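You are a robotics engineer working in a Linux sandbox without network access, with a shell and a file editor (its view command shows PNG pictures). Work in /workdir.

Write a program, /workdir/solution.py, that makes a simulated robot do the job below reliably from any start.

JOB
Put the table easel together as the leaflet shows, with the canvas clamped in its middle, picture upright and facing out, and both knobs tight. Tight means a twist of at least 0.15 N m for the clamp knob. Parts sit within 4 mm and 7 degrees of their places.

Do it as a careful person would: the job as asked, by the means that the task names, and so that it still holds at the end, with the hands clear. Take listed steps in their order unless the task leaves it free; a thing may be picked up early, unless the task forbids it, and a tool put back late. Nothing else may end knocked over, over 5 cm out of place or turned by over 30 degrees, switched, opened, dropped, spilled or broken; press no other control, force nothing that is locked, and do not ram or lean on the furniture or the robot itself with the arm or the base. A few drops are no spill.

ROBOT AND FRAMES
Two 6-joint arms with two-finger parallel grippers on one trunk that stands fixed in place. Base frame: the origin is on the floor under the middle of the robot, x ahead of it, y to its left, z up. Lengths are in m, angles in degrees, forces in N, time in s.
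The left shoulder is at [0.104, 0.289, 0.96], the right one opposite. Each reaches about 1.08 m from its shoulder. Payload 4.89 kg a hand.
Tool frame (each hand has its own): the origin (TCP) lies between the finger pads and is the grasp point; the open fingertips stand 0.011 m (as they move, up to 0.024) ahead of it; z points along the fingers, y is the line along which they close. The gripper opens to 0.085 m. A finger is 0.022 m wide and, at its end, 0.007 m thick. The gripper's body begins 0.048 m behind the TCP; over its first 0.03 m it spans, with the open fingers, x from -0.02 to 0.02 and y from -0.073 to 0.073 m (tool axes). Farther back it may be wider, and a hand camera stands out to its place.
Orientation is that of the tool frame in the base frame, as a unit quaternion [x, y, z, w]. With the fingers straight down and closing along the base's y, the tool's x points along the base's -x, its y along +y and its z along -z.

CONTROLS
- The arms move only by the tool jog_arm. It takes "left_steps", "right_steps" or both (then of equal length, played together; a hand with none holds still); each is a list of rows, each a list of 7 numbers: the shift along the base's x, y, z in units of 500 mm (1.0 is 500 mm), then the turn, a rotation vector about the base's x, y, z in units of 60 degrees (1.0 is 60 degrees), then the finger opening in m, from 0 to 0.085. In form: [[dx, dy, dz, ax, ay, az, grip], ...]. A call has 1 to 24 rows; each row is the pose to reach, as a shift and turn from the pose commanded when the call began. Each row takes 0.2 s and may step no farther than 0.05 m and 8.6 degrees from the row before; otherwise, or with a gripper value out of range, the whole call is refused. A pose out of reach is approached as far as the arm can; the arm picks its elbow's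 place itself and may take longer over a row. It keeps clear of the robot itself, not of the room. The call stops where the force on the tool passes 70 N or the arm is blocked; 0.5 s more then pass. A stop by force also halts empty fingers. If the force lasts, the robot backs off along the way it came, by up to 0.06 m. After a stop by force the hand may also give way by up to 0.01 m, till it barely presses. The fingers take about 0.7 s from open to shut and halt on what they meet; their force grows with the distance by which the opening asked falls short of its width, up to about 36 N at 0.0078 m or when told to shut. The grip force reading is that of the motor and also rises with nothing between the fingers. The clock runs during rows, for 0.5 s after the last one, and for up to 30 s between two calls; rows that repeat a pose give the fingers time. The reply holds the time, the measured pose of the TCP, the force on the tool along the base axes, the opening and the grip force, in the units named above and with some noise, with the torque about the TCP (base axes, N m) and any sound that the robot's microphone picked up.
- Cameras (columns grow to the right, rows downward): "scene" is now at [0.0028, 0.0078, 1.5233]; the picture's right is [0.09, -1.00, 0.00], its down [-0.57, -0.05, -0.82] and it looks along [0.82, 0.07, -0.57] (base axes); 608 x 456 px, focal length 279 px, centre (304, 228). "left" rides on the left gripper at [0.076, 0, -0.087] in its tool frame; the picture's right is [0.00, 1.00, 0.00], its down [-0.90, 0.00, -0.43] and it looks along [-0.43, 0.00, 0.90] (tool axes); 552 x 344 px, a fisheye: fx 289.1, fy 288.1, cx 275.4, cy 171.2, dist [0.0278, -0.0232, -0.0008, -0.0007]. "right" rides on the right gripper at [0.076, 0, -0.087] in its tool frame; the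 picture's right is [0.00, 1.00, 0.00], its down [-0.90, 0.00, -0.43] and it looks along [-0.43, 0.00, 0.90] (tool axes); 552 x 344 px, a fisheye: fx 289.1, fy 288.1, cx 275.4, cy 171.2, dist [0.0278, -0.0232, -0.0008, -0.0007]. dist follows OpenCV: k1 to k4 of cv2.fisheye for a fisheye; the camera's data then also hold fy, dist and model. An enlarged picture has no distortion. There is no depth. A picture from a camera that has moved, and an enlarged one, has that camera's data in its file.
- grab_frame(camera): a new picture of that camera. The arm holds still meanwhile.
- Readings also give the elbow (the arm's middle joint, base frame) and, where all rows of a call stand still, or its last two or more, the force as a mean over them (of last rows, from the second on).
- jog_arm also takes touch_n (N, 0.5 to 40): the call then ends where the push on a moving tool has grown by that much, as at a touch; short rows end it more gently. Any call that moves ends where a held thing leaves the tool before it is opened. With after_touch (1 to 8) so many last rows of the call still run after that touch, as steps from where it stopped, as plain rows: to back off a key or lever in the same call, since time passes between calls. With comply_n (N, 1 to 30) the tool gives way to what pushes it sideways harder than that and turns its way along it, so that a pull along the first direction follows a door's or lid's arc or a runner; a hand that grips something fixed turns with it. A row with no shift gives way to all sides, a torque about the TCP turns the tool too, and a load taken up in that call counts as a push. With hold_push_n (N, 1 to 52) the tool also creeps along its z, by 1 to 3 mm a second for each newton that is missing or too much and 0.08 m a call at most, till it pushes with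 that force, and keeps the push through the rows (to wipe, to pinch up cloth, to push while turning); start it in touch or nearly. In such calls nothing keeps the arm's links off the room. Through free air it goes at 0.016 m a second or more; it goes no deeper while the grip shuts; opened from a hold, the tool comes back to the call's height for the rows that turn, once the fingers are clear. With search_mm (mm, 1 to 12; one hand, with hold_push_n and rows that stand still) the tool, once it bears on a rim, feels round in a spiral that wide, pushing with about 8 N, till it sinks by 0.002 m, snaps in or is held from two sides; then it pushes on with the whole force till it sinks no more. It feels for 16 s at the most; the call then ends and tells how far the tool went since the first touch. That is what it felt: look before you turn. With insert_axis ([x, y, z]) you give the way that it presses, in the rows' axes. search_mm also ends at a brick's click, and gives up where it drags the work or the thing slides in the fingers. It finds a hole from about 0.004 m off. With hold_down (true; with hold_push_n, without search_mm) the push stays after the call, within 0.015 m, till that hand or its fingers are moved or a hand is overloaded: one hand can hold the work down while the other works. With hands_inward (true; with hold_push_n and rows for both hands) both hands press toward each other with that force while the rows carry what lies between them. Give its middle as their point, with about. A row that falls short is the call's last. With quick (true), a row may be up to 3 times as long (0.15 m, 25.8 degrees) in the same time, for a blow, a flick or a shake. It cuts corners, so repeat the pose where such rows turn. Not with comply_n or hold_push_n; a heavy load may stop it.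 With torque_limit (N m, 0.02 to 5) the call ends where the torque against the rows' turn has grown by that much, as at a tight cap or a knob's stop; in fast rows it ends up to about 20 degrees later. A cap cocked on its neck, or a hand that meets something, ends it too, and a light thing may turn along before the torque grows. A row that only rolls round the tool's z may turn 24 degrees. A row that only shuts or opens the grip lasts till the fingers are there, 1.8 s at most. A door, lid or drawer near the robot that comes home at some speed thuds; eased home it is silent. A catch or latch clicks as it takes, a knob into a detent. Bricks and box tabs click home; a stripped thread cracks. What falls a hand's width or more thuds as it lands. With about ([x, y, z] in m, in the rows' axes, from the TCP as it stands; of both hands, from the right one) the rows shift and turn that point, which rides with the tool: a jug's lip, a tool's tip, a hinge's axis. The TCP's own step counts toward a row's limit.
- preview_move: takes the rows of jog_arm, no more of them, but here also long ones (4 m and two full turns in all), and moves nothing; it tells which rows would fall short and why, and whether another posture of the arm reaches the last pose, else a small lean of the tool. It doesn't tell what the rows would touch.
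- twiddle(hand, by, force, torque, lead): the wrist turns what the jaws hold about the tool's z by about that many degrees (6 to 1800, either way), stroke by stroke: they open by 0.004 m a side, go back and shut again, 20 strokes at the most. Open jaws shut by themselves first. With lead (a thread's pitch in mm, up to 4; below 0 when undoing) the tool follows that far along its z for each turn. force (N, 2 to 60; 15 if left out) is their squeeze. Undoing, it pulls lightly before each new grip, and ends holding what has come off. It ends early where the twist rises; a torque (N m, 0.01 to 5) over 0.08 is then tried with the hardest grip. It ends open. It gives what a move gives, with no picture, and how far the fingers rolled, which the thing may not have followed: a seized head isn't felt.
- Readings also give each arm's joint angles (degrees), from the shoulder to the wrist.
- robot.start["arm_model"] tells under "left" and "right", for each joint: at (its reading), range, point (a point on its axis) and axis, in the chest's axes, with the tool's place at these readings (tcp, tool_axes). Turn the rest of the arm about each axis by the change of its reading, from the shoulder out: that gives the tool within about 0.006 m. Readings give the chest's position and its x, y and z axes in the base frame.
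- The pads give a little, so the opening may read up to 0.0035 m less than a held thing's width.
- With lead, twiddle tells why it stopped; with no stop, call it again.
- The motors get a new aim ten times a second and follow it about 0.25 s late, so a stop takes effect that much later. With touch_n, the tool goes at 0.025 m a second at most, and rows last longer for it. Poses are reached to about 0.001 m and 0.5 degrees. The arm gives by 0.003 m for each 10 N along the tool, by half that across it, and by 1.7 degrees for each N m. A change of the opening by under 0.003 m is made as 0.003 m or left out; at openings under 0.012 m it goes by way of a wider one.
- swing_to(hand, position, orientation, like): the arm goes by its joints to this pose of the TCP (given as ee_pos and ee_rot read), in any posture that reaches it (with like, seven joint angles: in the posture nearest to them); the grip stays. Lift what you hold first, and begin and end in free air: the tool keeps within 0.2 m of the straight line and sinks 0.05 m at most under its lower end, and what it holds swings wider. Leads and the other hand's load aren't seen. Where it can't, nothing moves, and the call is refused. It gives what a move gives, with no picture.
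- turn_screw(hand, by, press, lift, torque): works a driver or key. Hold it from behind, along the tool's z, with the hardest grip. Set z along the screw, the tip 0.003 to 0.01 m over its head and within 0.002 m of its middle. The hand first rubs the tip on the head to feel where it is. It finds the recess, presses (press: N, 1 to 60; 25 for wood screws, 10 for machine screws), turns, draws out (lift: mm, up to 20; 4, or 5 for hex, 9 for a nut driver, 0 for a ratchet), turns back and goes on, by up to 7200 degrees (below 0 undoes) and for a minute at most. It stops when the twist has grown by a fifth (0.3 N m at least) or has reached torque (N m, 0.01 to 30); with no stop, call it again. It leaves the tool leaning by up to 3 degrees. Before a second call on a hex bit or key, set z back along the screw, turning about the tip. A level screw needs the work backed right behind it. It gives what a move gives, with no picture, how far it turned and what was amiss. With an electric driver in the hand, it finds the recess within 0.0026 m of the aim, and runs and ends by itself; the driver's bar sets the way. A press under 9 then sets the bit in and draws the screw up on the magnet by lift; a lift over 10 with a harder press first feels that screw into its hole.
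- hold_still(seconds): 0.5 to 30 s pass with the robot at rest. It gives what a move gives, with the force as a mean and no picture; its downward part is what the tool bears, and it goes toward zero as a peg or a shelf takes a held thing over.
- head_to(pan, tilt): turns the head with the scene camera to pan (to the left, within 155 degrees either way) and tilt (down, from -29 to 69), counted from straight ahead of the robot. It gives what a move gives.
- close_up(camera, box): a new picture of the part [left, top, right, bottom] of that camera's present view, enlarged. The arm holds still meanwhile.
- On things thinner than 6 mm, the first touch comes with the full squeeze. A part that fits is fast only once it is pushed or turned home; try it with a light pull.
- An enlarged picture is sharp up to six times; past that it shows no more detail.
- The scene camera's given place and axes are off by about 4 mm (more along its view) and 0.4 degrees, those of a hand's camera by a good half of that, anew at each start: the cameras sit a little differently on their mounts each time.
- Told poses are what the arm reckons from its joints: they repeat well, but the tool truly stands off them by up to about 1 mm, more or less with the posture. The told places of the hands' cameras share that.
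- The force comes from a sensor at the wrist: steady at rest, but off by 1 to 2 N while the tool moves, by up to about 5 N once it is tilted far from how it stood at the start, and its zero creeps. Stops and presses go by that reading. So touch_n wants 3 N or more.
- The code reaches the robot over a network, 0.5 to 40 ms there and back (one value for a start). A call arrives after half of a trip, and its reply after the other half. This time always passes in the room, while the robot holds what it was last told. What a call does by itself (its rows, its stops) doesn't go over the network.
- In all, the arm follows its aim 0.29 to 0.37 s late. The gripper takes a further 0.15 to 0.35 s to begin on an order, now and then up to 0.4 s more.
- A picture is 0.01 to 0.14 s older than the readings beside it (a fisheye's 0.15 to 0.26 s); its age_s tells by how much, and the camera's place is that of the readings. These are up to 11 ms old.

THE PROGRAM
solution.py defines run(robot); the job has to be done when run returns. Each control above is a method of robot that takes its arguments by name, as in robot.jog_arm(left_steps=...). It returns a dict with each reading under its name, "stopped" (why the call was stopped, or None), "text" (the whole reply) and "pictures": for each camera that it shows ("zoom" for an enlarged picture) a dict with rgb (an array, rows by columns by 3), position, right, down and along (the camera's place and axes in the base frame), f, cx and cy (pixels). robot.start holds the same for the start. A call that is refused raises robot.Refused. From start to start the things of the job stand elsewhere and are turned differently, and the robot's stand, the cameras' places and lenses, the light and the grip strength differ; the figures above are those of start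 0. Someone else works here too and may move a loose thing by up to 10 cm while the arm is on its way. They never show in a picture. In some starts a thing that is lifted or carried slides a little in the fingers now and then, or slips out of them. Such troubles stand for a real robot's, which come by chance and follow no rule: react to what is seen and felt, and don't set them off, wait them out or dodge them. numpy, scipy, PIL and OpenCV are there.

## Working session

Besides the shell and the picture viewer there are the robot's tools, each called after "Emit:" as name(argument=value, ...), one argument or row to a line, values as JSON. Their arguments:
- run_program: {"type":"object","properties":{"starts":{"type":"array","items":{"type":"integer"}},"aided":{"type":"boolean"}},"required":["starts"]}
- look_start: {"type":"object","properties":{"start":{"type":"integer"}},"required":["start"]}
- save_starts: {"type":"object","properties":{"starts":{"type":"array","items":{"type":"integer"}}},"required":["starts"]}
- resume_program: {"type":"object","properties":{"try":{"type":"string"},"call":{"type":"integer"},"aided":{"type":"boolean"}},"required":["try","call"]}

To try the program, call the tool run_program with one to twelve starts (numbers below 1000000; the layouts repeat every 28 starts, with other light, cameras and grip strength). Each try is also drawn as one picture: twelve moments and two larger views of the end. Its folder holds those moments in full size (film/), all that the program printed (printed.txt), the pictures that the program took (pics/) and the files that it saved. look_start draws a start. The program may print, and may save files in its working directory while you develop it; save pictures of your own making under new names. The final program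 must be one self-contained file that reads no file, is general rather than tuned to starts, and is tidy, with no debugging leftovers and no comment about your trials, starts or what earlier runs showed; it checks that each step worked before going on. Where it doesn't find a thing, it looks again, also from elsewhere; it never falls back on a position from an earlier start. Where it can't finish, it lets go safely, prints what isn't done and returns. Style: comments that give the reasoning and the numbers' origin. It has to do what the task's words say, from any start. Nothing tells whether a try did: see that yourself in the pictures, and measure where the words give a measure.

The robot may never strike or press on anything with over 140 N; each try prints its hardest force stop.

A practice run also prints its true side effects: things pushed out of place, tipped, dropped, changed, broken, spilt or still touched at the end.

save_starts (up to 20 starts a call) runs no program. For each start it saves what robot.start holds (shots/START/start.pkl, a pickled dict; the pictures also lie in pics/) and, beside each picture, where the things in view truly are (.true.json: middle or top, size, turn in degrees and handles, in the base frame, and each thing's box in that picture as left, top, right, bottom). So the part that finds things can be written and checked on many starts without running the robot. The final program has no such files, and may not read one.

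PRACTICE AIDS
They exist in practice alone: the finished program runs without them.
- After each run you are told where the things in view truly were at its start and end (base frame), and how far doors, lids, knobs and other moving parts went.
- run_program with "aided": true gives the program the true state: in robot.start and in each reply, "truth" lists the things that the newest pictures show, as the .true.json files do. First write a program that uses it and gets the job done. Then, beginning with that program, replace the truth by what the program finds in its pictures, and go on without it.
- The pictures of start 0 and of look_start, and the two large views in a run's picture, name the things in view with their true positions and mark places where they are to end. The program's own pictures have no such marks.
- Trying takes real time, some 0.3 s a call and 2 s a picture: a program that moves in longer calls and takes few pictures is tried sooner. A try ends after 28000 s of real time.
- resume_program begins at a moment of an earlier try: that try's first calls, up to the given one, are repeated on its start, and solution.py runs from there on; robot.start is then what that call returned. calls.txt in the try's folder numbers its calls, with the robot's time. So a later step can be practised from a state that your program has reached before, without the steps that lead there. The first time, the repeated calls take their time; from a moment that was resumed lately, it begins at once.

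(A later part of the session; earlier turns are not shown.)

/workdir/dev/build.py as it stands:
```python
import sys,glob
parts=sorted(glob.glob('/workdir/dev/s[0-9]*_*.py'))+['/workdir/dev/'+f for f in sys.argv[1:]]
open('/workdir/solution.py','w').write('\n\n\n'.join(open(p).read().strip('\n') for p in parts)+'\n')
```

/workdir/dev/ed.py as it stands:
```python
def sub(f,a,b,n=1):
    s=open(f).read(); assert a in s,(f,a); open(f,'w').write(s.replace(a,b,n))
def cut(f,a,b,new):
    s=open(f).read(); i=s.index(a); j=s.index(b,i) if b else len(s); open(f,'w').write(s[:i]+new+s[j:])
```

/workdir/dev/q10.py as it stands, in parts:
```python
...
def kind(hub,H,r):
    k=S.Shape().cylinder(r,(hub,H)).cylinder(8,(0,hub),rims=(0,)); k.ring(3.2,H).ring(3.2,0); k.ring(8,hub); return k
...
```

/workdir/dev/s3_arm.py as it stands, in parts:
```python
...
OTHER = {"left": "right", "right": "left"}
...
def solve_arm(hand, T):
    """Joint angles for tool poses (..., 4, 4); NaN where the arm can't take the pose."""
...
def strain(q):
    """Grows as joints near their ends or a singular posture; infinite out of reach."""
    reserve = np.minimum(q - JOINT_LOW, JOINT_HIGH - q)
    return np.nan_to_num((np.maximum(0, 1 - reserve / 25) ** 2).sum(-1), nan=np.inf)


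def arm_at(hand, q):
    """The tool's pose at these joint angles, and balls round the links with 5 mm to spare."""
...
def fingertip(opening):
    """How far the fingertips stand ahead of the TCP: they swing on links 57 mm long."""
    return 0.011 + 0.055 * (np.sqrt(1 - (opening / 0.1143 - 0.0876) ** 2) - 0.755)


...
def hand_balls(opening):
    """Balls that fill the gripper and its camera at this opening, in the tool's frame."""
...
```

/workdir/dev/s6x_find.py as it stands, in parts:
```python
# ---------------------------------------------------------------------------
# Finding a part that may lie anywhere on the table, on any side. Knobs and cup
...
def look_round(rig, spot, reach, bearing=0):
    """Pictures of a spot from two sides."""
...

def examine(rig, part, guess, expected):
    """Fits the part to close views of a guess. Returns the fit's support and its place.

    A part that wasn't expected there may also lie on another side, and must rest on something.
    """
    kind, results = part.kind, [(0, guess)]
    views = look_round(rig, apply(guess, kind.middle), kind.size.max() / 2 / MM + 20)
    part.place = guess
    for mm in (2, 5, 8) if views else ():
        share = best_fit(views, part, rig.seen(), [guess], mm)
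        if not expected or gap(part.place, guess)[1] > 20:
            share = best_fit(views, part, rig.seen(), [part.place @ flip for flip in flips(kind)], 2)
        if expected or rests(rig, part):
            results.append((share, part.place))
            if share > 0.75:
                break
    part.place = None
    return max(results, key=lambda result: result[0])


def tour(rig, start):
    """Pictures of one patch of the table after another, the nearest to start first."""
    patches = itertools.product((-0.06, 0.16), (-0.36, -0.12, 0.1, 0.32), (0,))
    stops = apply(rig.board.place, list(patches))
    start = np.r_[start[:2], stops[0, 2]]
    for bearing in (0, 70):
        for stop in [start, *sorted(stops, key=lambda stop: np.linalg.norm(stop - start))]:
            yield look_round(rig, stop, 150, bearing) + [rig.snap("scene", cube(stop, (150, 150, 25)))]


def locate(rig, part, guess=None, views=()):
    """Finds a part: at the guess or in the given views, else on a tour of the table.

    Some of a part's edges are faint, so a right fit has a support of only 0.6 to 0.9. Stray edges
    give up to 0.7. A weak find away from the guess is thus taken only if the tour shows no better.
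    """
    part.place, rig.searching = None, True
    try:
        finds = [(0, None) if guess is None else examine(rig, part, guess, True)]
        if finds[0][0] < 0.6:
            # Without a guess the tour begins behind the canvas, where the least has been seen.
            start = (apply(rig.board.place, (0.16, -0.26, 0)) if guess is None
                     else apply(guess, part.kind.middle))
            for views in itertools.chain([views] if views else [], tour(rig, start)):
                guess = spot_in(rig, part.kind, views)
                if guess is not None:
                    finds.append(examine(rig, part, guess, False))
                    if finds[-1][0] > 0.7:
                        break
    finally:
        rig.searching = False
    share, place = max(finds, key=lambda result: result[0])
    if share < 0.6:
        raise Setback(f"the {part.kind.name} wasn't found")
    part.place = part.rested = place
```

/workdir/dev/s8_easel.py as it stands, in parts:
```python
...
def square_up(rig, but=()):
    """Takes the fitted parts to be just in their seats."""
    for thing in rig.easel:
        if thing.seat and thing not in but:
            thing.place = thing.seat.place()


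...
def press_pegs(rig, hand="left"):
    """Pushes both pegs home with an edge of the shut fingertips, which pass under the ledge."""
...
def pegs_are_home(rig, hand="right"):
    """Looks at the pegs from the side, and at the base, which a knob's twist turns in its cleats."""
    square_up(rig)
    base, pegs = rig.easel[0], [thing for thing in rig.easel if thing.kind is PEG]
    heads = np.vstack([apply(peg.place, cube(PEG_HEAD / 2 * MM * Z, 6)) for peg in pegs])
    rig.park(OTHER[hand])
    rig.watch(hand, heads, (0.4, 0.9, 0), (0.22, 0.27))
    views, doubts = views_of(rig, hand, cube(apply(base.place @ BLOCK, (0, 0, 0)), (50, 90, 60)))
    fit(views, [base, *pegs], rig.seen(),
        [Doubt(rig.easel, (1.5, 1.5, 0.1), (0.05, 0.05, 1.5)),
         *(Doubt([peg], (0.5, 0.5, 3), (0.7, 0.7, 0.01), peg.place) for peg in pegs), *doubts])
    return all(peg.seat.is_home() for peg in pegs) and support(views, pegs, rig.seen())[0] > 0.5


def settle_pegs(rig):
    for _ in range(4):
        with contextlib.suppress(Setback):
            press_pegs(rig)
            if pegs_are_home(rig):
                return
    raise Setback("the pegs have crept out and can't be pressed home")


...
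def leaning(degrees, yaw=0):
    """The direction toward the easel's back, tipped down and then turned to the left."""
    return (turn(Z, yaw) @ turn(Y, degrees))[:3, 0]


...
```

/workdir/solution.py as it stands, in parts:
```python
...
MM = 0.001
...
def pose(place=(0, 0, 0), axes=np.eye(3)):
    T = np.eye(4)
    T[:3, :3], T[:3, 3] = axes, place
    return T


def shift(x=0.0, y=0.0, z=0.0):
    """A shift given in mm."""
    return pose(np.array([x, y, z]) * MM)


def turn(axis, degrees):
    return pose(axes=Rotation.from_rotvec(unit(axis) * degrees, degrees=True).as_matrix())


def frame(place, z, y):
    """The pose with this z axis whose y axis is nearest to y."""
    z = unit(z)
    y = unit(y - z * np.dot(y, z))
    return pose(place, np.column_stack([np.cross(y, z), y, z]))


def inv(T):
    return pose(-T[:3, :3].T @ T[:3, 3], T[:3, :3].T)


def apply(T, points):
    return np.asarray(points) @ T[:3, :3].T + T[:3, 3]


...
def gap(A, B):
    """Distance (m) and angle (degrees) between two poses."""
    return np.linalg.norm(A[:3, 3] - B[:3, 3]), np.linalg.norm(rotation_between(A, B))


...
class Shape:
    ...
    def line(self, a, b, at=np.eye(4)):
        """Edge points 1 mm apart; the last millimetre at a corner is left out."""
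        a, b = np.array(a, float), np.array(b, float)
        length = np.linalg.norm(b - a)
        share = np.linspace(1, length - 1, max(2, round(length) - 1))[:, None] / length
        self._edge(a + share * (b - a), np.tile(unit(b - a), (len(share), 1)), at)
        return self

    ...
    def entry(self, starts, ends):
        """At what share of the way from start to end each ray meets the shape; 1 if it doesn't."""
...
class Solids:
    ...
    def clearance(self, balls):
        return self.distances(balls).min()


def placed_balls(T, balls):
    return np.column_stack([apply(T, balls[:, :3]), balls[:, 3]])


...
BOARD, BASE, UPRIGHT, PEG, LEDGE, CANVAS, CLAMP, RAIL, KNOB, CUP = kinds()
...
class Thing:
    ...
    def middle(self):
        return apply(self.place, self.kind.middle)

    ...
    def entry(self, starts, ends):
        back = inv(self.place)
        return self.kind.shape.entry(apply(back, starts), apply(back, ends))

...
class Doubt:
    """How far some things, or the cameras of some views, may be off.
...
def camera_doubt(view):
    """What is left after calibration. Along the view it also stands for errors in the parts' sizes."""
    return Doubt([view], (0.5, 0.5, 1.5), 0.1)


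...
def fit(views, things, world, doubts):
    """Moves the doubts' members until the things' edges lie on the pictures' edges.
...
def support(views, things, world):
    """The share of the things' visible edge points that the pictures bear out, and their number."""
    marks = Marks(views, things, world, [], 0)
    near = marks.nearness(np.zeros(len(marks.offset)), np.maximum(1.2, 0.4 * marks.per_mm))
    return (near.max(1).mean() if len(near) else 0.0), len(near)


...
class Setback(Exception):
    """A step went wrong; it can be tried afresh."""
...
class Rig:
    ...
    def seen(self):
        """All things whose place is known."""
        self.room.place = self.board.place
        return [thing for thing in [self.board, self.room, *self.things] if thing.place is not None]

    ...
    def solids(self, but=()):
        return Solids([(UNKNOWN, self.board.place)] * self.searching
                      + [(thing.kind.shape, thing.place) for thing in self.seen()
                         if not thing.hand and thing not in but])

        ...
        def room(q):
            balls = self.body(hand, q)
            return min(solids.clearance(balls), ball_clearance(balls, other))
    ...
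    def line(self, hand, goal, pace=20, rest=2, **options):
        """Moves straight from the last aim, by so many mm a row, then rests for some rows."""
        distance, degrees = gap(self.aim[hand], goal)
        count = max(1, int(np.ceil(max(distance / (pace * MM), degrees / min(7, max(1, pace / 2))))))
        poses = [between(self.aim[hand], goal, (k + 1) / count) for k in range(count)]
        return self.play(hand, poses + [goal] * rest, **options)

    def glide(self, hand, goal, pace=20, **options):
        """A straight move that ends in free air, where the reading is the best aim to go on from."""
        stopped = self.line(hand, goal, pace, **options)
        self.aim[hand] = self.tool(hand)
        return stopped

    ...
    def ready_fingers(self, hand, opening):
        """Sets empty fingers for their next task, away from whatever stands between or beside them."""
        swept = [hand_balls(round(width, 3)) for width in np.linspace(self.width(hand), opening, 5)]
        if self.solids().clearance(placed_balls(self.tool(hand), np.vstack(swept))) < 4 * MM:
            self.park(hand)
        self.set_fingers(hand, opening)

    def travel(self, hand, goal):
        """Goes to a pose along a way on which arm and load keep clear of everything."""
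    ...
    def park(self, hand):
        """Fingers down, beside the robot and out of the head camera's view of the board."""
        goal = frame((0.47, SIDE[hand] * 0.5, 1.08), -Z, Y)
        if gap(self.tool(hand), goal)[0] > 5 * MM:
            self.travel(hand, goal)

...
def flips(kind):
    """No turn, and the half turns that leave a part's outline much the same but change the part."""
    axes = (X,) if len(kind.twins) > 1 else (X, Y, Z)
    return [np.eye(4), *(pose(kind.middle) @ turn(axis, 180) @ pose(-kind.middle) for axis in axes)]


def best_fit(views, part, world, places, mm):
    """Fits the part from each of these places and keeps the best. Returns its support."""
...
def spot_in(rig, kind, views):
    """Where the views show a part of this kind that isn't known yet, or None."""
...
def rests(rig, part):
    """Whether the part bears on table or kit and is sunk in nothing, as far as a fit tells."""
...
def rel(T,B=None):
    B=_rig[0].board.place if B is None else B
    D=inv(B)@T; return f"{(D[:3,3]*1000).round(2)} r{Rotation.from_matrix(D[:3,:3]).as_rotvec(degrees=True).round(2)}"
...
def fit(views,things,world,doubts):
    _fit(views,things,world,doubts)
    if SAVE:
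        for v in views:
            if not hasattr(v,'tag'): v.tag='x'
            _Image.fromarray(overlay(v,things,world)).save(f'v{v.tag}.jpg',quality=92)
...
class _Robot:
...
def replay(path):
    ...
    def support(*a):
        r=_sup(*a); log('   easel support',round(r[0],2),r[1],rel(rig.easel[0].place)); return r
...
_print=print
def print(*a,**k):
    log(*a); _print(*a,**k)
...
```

```bash
cd /workdir/dev; cat > /tmp/a.py <<'E'
import sys,glob,time
sys.path.insert(0,'/workdir')
import solution as S
from solution import *
S.SAVE=False
for f in ('r024','r028','r032','r036'):
    rig,views,ex=replay(glob.glob(f'/workdir/runs/039_start3040/{f}_upright.pkl')[0])
    part=rig.things[1]; guess=part.place; part.place=None
    t=time.time(); p=spot_in(rig,part.kind,views)
    print(f,p is not None and rel(p@pose(part.kind.middle)),time.time()-t)
    if p is not None:
        part.place=p
        print('  ',best_fit(views,part,rig.seen(),[p@fl for fl in flips(part.kind)],2),rel(part.place@pose(part.kind.middle)),rests(rig,part))
E
PYTHONPATH=.:$PYTHONPATH python3 /tmp/a.py; cat > /tmp/b.py <<'E'
import sys,glob,time
sys.path.insert(0,'/workdir')
import solution as S
from solution import *
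S.SAVE=False
for f in sorted(glob.glob('/workdir/runs/039_start*/r*_base.pkl')):
    rig,views,ex=replay(f)
    if len(ex)!=3 or [rig.things[i].kind for i in ex]!=[BASE,PEG,PEG]: continue
    base=rig.things[0]; pegs=[rig.things[i] for i in ex[1:]]
    easel=[t for t in rig.things if t.place is not None and np.abs(apply(inv(rig.board.place),t.middle())[1])<0.1 and apply(inv(rig.board.place),t.middle())[2]>0.03 or t is base]
    fit(views,[base,*pegs],rig.seen(),[Doubt(easel,(2,2,1),(0.6,0.6,1.5),base.place),*(Doubt([peg],(0.5,0.5,3),(0.7,0.7,0.01),peg.place) for peg in pegs),*[camera_doubt(v) for v in views]])
    h=apply(inv(rig.board.place)@base.place,np.array([(-52,0,0),(125,0,0),(36,-95,0),(36,95,0)])*MM)[:,2]/MM
    print(f[-27:],rel(base.place),h,np.round(support(views,[base],rig.seen()),2))
E
PYTHONPATH=.:$PYTHONPATH python3 /tmp/b.py
```

```text
[192s c0] r024 [-23.12 162.16  20.78] r[71.19 66.01 66.16] 10.444498300552368
r024 [-23.12 162.16  20.78] r[71.19 66.01 66.16] 10.444498300552368
[192s c0]    0.9106433687817064 [-23.12 162.15  20.76] r[71.18 66.04 66.12] True
   0.9106433687817064 [-23.12 162.15  20.76] r[71.18 66.04 66.12] True
[231s c0] r028 [-24.16 159.68  20.4 ] r[71.31 66.18 66.59] 6.1457109451293945
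r028 [-24.16 159.68  20.4 ] r[71.31 66.18 66.59] 6.1457109451293945
[231s c0]    0.9037248483116441 [-24.27 159.67  20.41] r[71.11 66.32 66.38] True
   0.9037248483116441 [-24.27 159.67  20.41] r[71.11 66.32 66.38] True
[261s c0] r032 [-25.4  156.62  20.8 ] r[71.41 66.06 66.85] 7.691432952880859
r032 [-25.4  156.62  20.8 ] r[71.41 66.06 66.85] 7.691432952880859
[261s c0]    0.9098123951764426 [-25.4  156.57  20.81] r[71.06 66.32 66.48] True
   0.9098123951764426 [-25.4  156.57  20.81] r[71.06 66.32 66.48] True
[290s c0] r036 [-25.4  152.57  20.59] r[70.75 66.69 66.43] 6.397569417953491
r036 [-25.4  152.57  20.59] r[70.75 66.69 66.43] 6.397569417953491
[290s c0]    0.9046512124797198 [-25.36 152.57  20.56] r[70.84 66.65 66.49] True
   0.9046512124797198 [-25.36 152.57  20.56] r[70.84 66.65 66.49] True
[1028s c0] 039_start2016/r116_base.pkl [-0.09  0.08 -0.42] r[0.16 0.01 0.21] [-0.41 -0.45 -0.7  -0.16] [   0.78 1002.  ]
039_start2016/r116_base.pkl [-0.09  0.08 -0.42] r[0.16 0.01 0.21] [-0.41 -0.45 -0.7  -0.16] [   0.78 1002.  ]
[1447s c0] 039_start2016/r129_base.pkl [ 0.   -0.01 -0.53] r[ 0.14 -0.02  0.2 ] [-0.55 -0.48 -0.75 -0.28] [   0.78 1007.  ]
039_start2016/r129_base.pkl [ 0.   -0.01 -0.53] r[ 0.14 -0.02  0.2 ] [-0.55 -0.48 -0.75 -0.28] [   0.78 1007.  ]
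[1987s c0] 039_start2016/r150_base.pkl [-1.18 -4.37  1.6 ] r[-1.18  0.08  0.43] [ 1.68  1.42  3.51 -0.41] [   0.75 1065.  ]
039_start2016/r150_base.pkl [-1.18 -4.37  1.6 ] r[-1.18  0.08  0.43] [ 1.68  1.42  3.51 -0.41] [   0.75 1065.  ]
[885s c0] 039_start2018/r097_base.pkl [ 0.89  0.18 -0.25] r[ 0.1  -0.18 -0.22] [-0.42  0.15 -0.3   0.04] [   0.82 1031.  ]
039_start2018/r097_base.pkl [ 0.89  0.18 -0.25] r[ 0.1  -0.18 -0.22] [-0.42  0.15 -0.3   0.04] [   0.82 1031.  ]
[1313s c0] 039_start2018/r110_base.pkl [ 1.14  0.41 -0.29] r[ 0.08 -0.16 -0.27] [-0.43  0.04 -0.34 -0.05] [   0.81 1066.  ]
039_start2018/r110_base.pkl [ 1.14  0.41 -0.29] r[ 0.08 -0.16 -0.27] [-0.43  0.04 -0.34 -0.05] [   0.81 1066.  ]
[1936s c0] 039_start2018/r134_base.pkl [ 1.03  0.76 -0.24] r[ 0.09 -0.17 -0.32] [-0.4   0.14 -0.28  0.02] [   0.82 1014.  ]
039_start2018/r134_base.pkl [ 1.03  0.76 -0.24] r[ 0.09 -0.17 -0.32] [-0.4   0.14 -0.28  0.02] [   0.82 1014.  ]
[1006s c0] 039_start3036/r105_base.pkl [-1.04 -1.11  0.12] r[ 0.09  0.02 -0.38] [ 0.14  0.08 -0.03  0.25] [  0.83 941.  ]
039_start3036/r105_base.pkl [-1.04 -1.11  0.12] r[ 0.09  0.02 -0.38] [ 0.14  0.08 -0.03  0.25] [  0.83 941.  ]
[1527s c0] 039_start3036/r121_base.pkl [-0.21 -0.72 -0.06] r[ 0.12  0.02 -0.43] [-0.05 -0.11 -0.27  0.12] [  0.82 921.  ]
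039_start3036/r121_base.pkl [-0.21 -0.72 -0.06] r[ 0.12  0.02 -0.43] [-0.05 -0.11 -0.27  0.12] [  0.82 921.  ]
[2056s c0] 039_start3036/r138_base.pkl [ 0.43 -0.8   0.17] r[ 0.13 -0.01 -0.54] [ 0.16  0.19 -0.05  0.4 ] [  0.81 908.  ]
039_start3036/r138_base.pkl [ 0.43 -0.8   0.17] r[ 0.13 -0.01 -0.54] [ 0.16  0.19 -0.05  0.4 ] [  0.81 908.  ]
[956s c0] 039_start3039/r100_base.pkl [ 0.64 -0.25 -0.21] r[ 0.18 -0.08 -0.06] [-0.28 -0.05 -0.46  0.14] [  0.77 994.  ]
039_start3039/r100_base.pkl [ 0.64 -0.25 -0.21] r[ 0.18 -0.08 -0.06] [-0.28 -0.05 -0.46  0.14] [  0.77 994.  ]
[1390s c0] 039_start3039/r116_base.pkl [ 0.84  0.28 -0.16] r[ 0.14 -0.07 -0.56] [-0.22 -0.01 -0.35  0.12] [   0.79 1052.  ]
039_start3039/r116_base.pkl [ 0.84  0.28 -0.16] r[ 0.14 -0.07 -0.56] [-0.22 -0.01 -0.35  0.12] [   0.79 1052.  ]
[1988s c0] 039_start3039/r148_base.pkl [ 1.16  0.43 -0.15] r[ 0.2  -0.1  -0.55] [-0.24  0.07 -0.42  0.25] [  0.77 944.  ]
039_start3039/r148_base.pkl [ 1.16  0.43 -0.15] r[ 0.2  -0.1  -0.55] [-0.24  0.07 -0.42  0.25] [  0.77 944.  ]
[1296s c0] 039_start3040/r141_base.pkl [-1.44  1.12  0.13] r[ 0.08 -0.07  0.39] [0.07 0.28 0.05 0.3 ] [  0.78 947.  ]
039_start3040/r141_base.pkl [-1.44  1.12  0.13] r[ 0.08 -0.07  0.39] [0.07 0.28 0.05 0.3 ] [  0.78 947.  ]
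[1782s c0] 039_start3040/r158_base.pkl [-1.61  1.36  0.16] r[ 0.12 -0.08  0.3 ] [0.08 0.33 0.01 0.4 ] [  0.78 950.  ]
039_start3040/r158_base.pkl [-1.61  1.36  0.16] r[ 0.12 -0.08  0.3 ] [0.08 0.33 0.01 0.4 ] [  0.78 950.  ]
[2326s c0] 039_start3040/r175_base.pkl [-1.02  1.29  0.05] r[ 0.07 -0.05  0.35] [ 0.    0.17 -0.04  0.21] [  0.77 940.  ]
039_start3040/r175_base.pkl [-1.02  1.29  0.05] r[ 0.07 -0.05  0.35] [ 0.    0.17 -0.04  0.21] [  0.77 940.  ]
[966s c0] 039_start3041/r108_base.pkl [-0.71  0.61  0.27] r[0.14 0.06 0.18] [0.32 0.15 0.01 0.47] [   0.79 1016.  ]
039_start3041/r108_base.pkl [-0.71  0.61  0.27] r[0.14 0.06 0.18] [0.32 0.15 0.01 0.47] [   0.79 1016.  ]
[1444s c0] 039_start3041/r122_base.pkl [-0.29  0.8   0.3 ] r[0.18 0.06 0.1 ] [ 0.36  0.16 -0.04  0.56] [   0.8 1003. ]
039_start3041/r122_base.pkl [-0.29  0.8   0.3 ] r[0.18 0.06 0.1 ] [ 0.36  0.16 -0.04  0.56] [   0.8 1003. ]
[1926s c0] 039_start3041/r141_base.pkl [-0.25  0.12  0.35] r[0.13 0.05 0.2 ] [0.4  0.24 0.1  0.53] [  0.8 999. ]
039_start3041/r141_base.pkl [-0.25  0.12  0.35] r[0.13 0.05 0.2 ] [0.4  0.24 0.1  0.53] [  0.8 999. ]
[840s c0] 039_start3042/r094_base.pkl [ 0.23 -0.11  0.04] r[ 0.06 -0.13  0.07] [-0.08  0.34  0.03  0.23] [  0.83 813.  ]
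039_start3042/r094_base.pkl [ 0.23 -0.11  0.04] r[ 0.06 -0.13  0.07] [-0.08  0.34  0.03  0.23] [  0.83 813.  ]
[1310s c0] 039_start3042/r108_base.pkl [-0.81  1.09  0.4 ] r[ 0.07 -0.13 -0.63] [0.29 0.69 0.37 0.6 ] [  0.84 900.  ]
039_start3042/r108_base.pkl [-0.81  1.09  0.4 ] r[ 0.07 -0.13 -0.63] [0.29 0.69 0.37 0.6 ] [  0.84 900.  ]
[1826s c0] 039_start3042/r125_base.pkl [-1.18  1.52  0.13] r[ 0.08 -0.07 -1.01] [0.07 0.28 0.03 0.31] [  0.82 838.  ]
039_start3042/r125_base.pkl [-1.18  1.52  0.13] r[ 0.08 -0.07 -1.01] [0.07 0.28 0.03 0.31] [  0.82 838.  ]
[929s c0] 039_start3043/r099_base.pkl [-0.04 -0.02  0.31] r[ 0.09 -0.13 -0.11] [0.19 0.58 0.24 0.53] [   0.81 1037.  ]
039_start3043/r099_base.pkl [-0.04 -0.02  0.31] r[ 0.09 -0.13 -0.11] [0.19 0.58 0.24 0.53] [   0.81 1037.  ]
[1410s c0] 039_start3043/r113_base.pkl [ 0.37 -0.07  0.38] r[ 0.07 -0.13 -0.08] [0.26 0.67 0.35 0.57] [  0.82 997.  ]
039_start3043/r113_base.pkl [ 0.37 -0.07  0.38] r[ 0.07 -0.13 -0.08] [0.26 0.67 0.35 0.57] [  0.82 997.  ]
[1854s c0] 039_start3043/r128_base.pkl [1.22 1.39 0.2 ] r[ 0.09 -0.16 -0.87] [0.06 0.55 0.15 0.45] [  0.79 908.  ]
039_start3043/r128_base.pkl [1.22 1.39 0.2 ] r[ 0.09 -0.16 -0.87] [0.06 0.55 0.15 0.45] [  0.79 908.  ]
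[928s c0] 039_start3046/r104_base.pkl [ 0.44 -0.77  0.12] r[ 0.14 -0.05  0.39] [ 0.07  0.24 -0.07  0.38] [  0.8 890. ]
039_start3046/r104_base.pkl [ 0.44 -0.77  0.12] r[ 0.14 -0.05  0.39] [ 0.07  0.24 -0.07  0.38] [  0.8 890. ]
[1422s c0] 039_start3046/r120_base.pkl [-0.97  1.07 -0.18] r[ 0.12 -0.04 -0.78] [-0.22 -0.09 -0.35  0.04] [  0.79 887.  ]
039_start3046/r120_base.pkl [-0.97  1.07 -0.18] r[ 0.12 -0.04 -0.78] [-0.22 -0.09 -0.35  0.04] [  0.79 887.  ]
[1839s c0] 039_start3046/r133_base.pkl [-1.19  0.87  0.11] r[ 0.11 -0.01 -0.74] [ 0.1   0.14 -0.06  0.3 ] [  0.8 899. ]
039_start3046/r133_base.pkl [-1.19  0.87  0.11] r[ 0.11 -0.01 -0.74] [ 0.1   0.14 -0.06  0.3 ] [  0.8 899. ]
[898s c0] 039_start3047/r097_base.pkl [0.87 1.   0.43] r[ 0.08 -0.08  0.31] [0.36 0.62 0.35 0.62] [   0.79 1051.  ]
039_start3047/r097_base.pkl [0.87 1.   0.43] r[ 0.08 -0.08  0.31] [0.36 0.62 0.35 0.62] [   0.79 1051.  ]
[1573s c0] 039_start3047/r114_base.pkl [1.11 1.2  0.43] r[ 0.12 -0.07  0.27] [0.37 0.58 0.28 0.66] [   0.8 1079. ]
039_start3047/r114_base.pkl [1.11 1.2  0.43] r[ 0.12 -0.07  0.27] [0.37 0.58 0.28 0.66] [   0.8 1079. ]
[2172s c0] 039_start3047/r130_base.pkl [1.56 1.36 0.39] r[ 0.13 -0.07  0.17] [0.32 0.54 0.22 0.64] [   0.81 1062.  ]
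039_start3047/r130_base.pkl [1.56 1.36 0.39] r[ 0.13 -0.07  0.17] [0.32 0.54 0.22 0.64] [   0.81 1062.  ]
[1133s c0] 039_start3050/r112_base.pkl [-1.17  1.7   0.22] r[ 0.05 -0.09 -0.09] [0.14 0.41 0.18 0.36] [  0.85 969.  ]
039_start3050/r112_base.pkl [-1.17  1.7   0.22] r[ 0.05 -0.09 -0.09] [0.14 0.41 0.18 0.36] [  0.85 969.  ]
[1597s c0] 039_start3050/r126_base.pkl [-0.74  1.61  0.2 ] r[ 0.02 -0.08 -0.33] [0.12 0.38 0.21 0.29] [  0.84 986.  ]
039_start3050/r126_base.pkl [-0.74  1.61  0.2 ] r[ 0.02 -0.08 -0.33] [0.12 0.38 0.21 0.29] [  0.84 986.  ]
[2058s c0] 039_start3050/r140_base.pkl [-0.27  1.92  0.39] r[ 0.02 -0.09 -0.36] [0.31 0.59 0.41 0.49] [  0.85 952.  ]
039_start3050/r140_base.pkl [-0.27  1.92  0.39] r[ 0.02 -0.09 -0.36] [0.31 0.59 0.41 0.49] [  0.85 952.  ]
```

```bash
cd /workdir/dev; cat > /tmp/e.py <<'E'
from ed import *
f='s6x_find.py'
cut(f,'def examine(rig, part, guess, expected):','def tour(rig, start):','''def examine(rig, part, guess, expected):
    """Fits the part to close views of a guess. Returns the fit's support, its place, and the views.

    A part that wasn't expected there may also lie the other way round, and must rest on something.
    """
    kind, results = part.kind, [(0, guess)]
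    views = look_round(rig, apply(guess, kind.middle), kind.size.max() / 2 / MM + 20)
    part.place = guess
    for mm in (2, 5, 8) if views else ():
        share = best_fit(views, part, rig.seen(), [guess], mm)
        if not expected or gap(part.place, guess)[1] > 20:
            share = best_fit(views, part, rig.seen(), [part.place @ flip for flip in flips(kind)], 2)
        if expected or rests(rig, part):
            results.append((share, part.place))
            if share > 0.75:
                break
    part.place = None
    return *max(results, key=lambda result: result[0]), views


''')
cut(f,'def locate(rig, part, guess=None, views=()):',None,'''def locate(rig, part, guess=None, views=()):
    """Finds a part: at the guess or in the given views, else on a tour of the table.

    Some of a part's edges are faint, so a right fit has a support of only 0.6 to 0.9. Stray edges
    give up to 0.7. A weak find away from the guess is thus taken only if the tour shows no better.
    """
    weak, fair, beyond_doubt = 0.6, 0.7, 0.85
    part.place, rig.searching = None, True
    # Without a guess the tour begins behind the canvas, where the least has been seen.
    best, start = (0, None), apply(rig.board.place, (0.16, -0.26, 0))
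    try:
        if guess is not None:
            share, place, views = examine(rig, part, guess, True)
            best = max(share, fair) if share > weak else 0, place
            start = apply(guess, part.kind.middle)
        for views in itertools.chain([views] if views else [], tour(rig, start)):
            # A bar that has fallen onto another side still fits its old pose fairly well.
            guess = spot_in(rig, part.kind, views) if best[0] < beyond_doubt else None
            if guess is not None:
                best = max(best, examine(rig, part, guess, False), key=lambda find: find[0])
            if best[0] >= fair:
                break
    finally:
        rig.searching = False
    if best[0] < weak:
        raise Setback(f"the {part.kind.name} wasn't found")
    part.place = part.rested = best[1]
''')
f='s8_easel.py'
sub(f,'''        [Doubt(rig.easel, (1.5, 1.5, 0.1), (0.05, 0.05, 1.5)),
''','''        [Doubt(rig.easel, (2, 2, 1), (0.6, 0.6, 1.5), base.place),
''')
cut(f,'def settle_pegs(rig):','# ------','''def push_off_cleat(rig):
    """Pushes the base down between its cleats if it rides on one, and tells whether it did ride."""
    base, board = rig.easel[0], rig.board.place
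    # The top edge over each cleat, with x pointing inward, and a lean that gives the hand room.
    edges = [(shift(x, y, 21) @ turn(Z, yaw), lean) for x, y, yaw, lean in
             ((-52, 0, 0, 45), (45, -95, 90, 30), (45, 95, -90, 30), (125, 0, 180, 90))]
    edge, lean = max(edges, key=lambda entry: (base.place @ entry[0])[2, 3])
    rides = (base.place @ edge - board @ edge)[2, 3] > 1.8 * MM       # heights are seen to 0.7 mm
    if rides:
        hand = "left" if edge[1, 3] > 0 else "right"
        clear, near, home = (board @ edge @ frame(-out * MM * X, leaning(lean), -Y)
                             @ pose((-lift * MM, 0, -fingertip(0)))
                             for out, lift in ((35, -15), (15, 0), (0, 0)))
        rig.park(OTHER[hand])
        rig.ready_fingers(hand, 0)
        rig.travel(hand, clear)
        rig.glide(hand, near, 5, touch_n=5, rest=1)
        rig.line(hand, home, 0.7, touch_n=12)       # the easel weighs about 7 N
        rig.glide(hand, clear, 10)
        base.place = board
    else:
        spot = apply(inv(board), base.place[:3, 3]) * (1, 1, 0)
        base.place = frame(apply(board, spot), board[:3, 2], base.place[:3, 1])
    square_up(rig)
    return rides


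def settle(rig):
    """Puts back what a hand at the easel's top may have shifted: the pegs, and the base."""
    pegs_home = False
    for _ in range(4):
        with contextlib.suppress(Setback):
            press_pegs(rig)
            pegs_home = pegs_are_home(rig)
            if not push_off_cleat(rig) and pegs_home:
                return
    if not pegs_home:
        raise Setback("the pegs have crept out and can't be pressed home")
    print("The base stays up on one of its cleats.")


''')
sub(f,'settle_pegs(rig)','settle(rig)')
E
PYTHONPATH=. python3 /tmp/e.py; grep -n "settle" s[0-9]*.py; cat s3_arm.py | sed -n 1,96p | grep -n -A22 "def hand_balls"; python3 build.py dbg.py; cat > /tmp/c.py <<'E'
import sys,glob,time,json
sys.path.insert(0,'/workdir')
import solution as S
from solution import *
S.SAVE=False
rig,views,ex=replay('/workdir/runs/039_start2016/r150_base.pkl'); rig.searching=False
B0=rig.board.place.copy(); P0=[t.place for t in rig.things]
for bx,by in ((.785,.201),(.785,.101),(.885,.101),(.885,.151),(.835,.201)):
  D=pose((bx-B0[0,3],by-B0[1,3],0)); rig.board.place=board=D@B0
  for t,p in zip(rig.things,P0): t.place=D@p
  for x,y,yaw,lean in ((-52,0,0,45),(45,-95,90,30),(45,95,-90,30),(125,0,180,90)):
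    edge=shift(x,y,21)@turn(Z,yaw); hand="left" if y>0 else "right"; o=[]
    for out,lift in ((35,-15),(15,0),(0,0)):
        T=board@edge@frame(-out*MM*X,leaning(lean),-Y)@pose((-lift*MM,0,-fingertip(0)))
        q=solve_arm(hand,T)
        if np.isnan(q).any(): o.append(None); continue
        sol=rig.solids(but=[rig.things[0],*[t for t in rig.things if t.kind is CUP]])
        o.append((round(float(strain(q)),2),round(float(sol.clearance(placed_balls(T,hand_balls(0))))*1000,1),round(float(sol.clearance(arm_at(hand,q)[1]))*1000)))
    S._print(bx,by,yaw,o) if hasattr(S,'_print') else print(bx,by,yaw,o)
E
PYTHONPATH=.:$PYTHONPATH python3 /tmp/c.py
```

```text
s6_survey.py:76:    settle_cameras(rig, views)
s6_survey.py:80:def settle_cameras(rig, views):
s8_easel.py:502:def settle(rig):
s8_easel.py:558:    # that far back, the canvas is stood on the ledge more upright and settles back by itself.
s8_easel.py:612:                settle(rig)
79:def hand_balls(opening):
80-    """Balls that fill the gripper and its camera at this opening, in the tool's frame."""
81-    tip, half, share = fingertip(opening) / MM, opening / 2 / MM, opening / WIDE_OPEN
82-    finger = [(x, half + 3.5, tip - z, 3.5) for x in (-7.5, 0, 7.5) for z in (3.5, 11, 18, 26, 34)]
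83-    finger += [(x, half + y, tip - 1.2, 1.2) for x in (-9.8, 9.8) for y in (1.2, 5.8)]
84-    finger += [(x, half + 8.5, tip - z, 5.5) for x in (-3, 3) for z in (12, 21, 30)]
85-    for x in (-1, 1):
86-        finger += list(np.linspace((7 * x, half + 15 + 8 * share, tip - 48, 9),
87-                                   (8 * x, 60 + 5 * share, -72 - 18 * share, 10), 5))
88-        finger += list(np.linspace((11 * x, half + 8, tip - 45, 7), (13 * x, 14, -78, 7), 4))
89-    body = [(0, 0, -69, 20), (0, 24, -88, 22), (0, -24, -88, 22), (0, 0, -132, 41), (0, 0, -155, 41),
90-            (82, 0, -105, 20), (55, 0, -119, 10), (-44, 8, -103, 18), (-44, -8, -103, 18)]
91-    return np.vstack([finger, np.array(finger) * (1, -1, 1, 1), body]) * MM
92-
93-
94-def padded(balls, share):
95-    """The hand's balls with room to spare, the more the farther they are from the TCP."""
96-    return np.column_stack([balls[:, :3], balls[:, 3] + share * np.linalg.norm(balls[:, :3], axis=1)])
0.785 0.201 0 [(0.0, 11.8, 107), (0.0, 10.0, 94), (0.0, 5.7, 89)]
0.785 0.201 90 [(0.05, 24.9, -20), (0.04, 9.4, -20), (0.04, 3.9, -8)]
0.785 0.201 -90 [(0.0, 24.5, 82), (0.01, 9.4, 69), (0.01, 3.9, 68)]
0.785 0.201 180 [None, None, None]
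0.785 0.101 0 [(0.05, 11.8, 109), (0.06, 10.0, 95), (0.07, 5.7, 89)]
0.785 0.101 90 [(0.08, 24.9, 2), (0.07, 9.4, -1), (0.07, 3.9, 8)]
0.785 0.101 -90 [(0.04, 24.5, 75), (0.04, 9.4, 61), (0.05, 3.9, 62)]
0.785 0.101 180 [None, None, None]
0.885 0.101 0 [(0.14, 11.8, 109), (0.15, 10.0, 95), (0.17, 5.7, 89)]
0.885 0.101 90 [(0.09, 24.9, 3), (0.13, 9.4, 0), (0.18, 3.9, 9)]
0.885 0.101 -90 [(0.04, 24.5, 71), (0.05, 9.4, 57), (0.05, 3.9, 58)]
0.885 0.101 180 [None, None, None]
0.885 0.151 0 [(0.07, 11.8, 109), (0.08, 10.0, 95), (0.09, 5.7, 89)]
0.885 0.151 90 [(0.25, 24.9, -7), (0.4, 9.4, -9), (0.59, 3.9, 1)]
0.885 0.151 -90 [(0.03, 24.5, 79), (0.03, 9.4, 67), (0.04, 3.9, 68)]
0.885 0.151 180 [None, None, None]
0.835 0.201 0 [(0.01, 11.8, 108), (0.01, 10.0, 95), (0.02, 5.7, 89)]
0.835 0.201 90 [(0.05, 24.9, -18), (0.06, 9.4, -19), (0.07, 3.9, -7)]
0.835 0.201 -90 [(0.01, 24.5, 82), (0.01, 9.4, 69), (0.01, 3.9, 68)]
0.835 0.201 180 [None, None, None]
```

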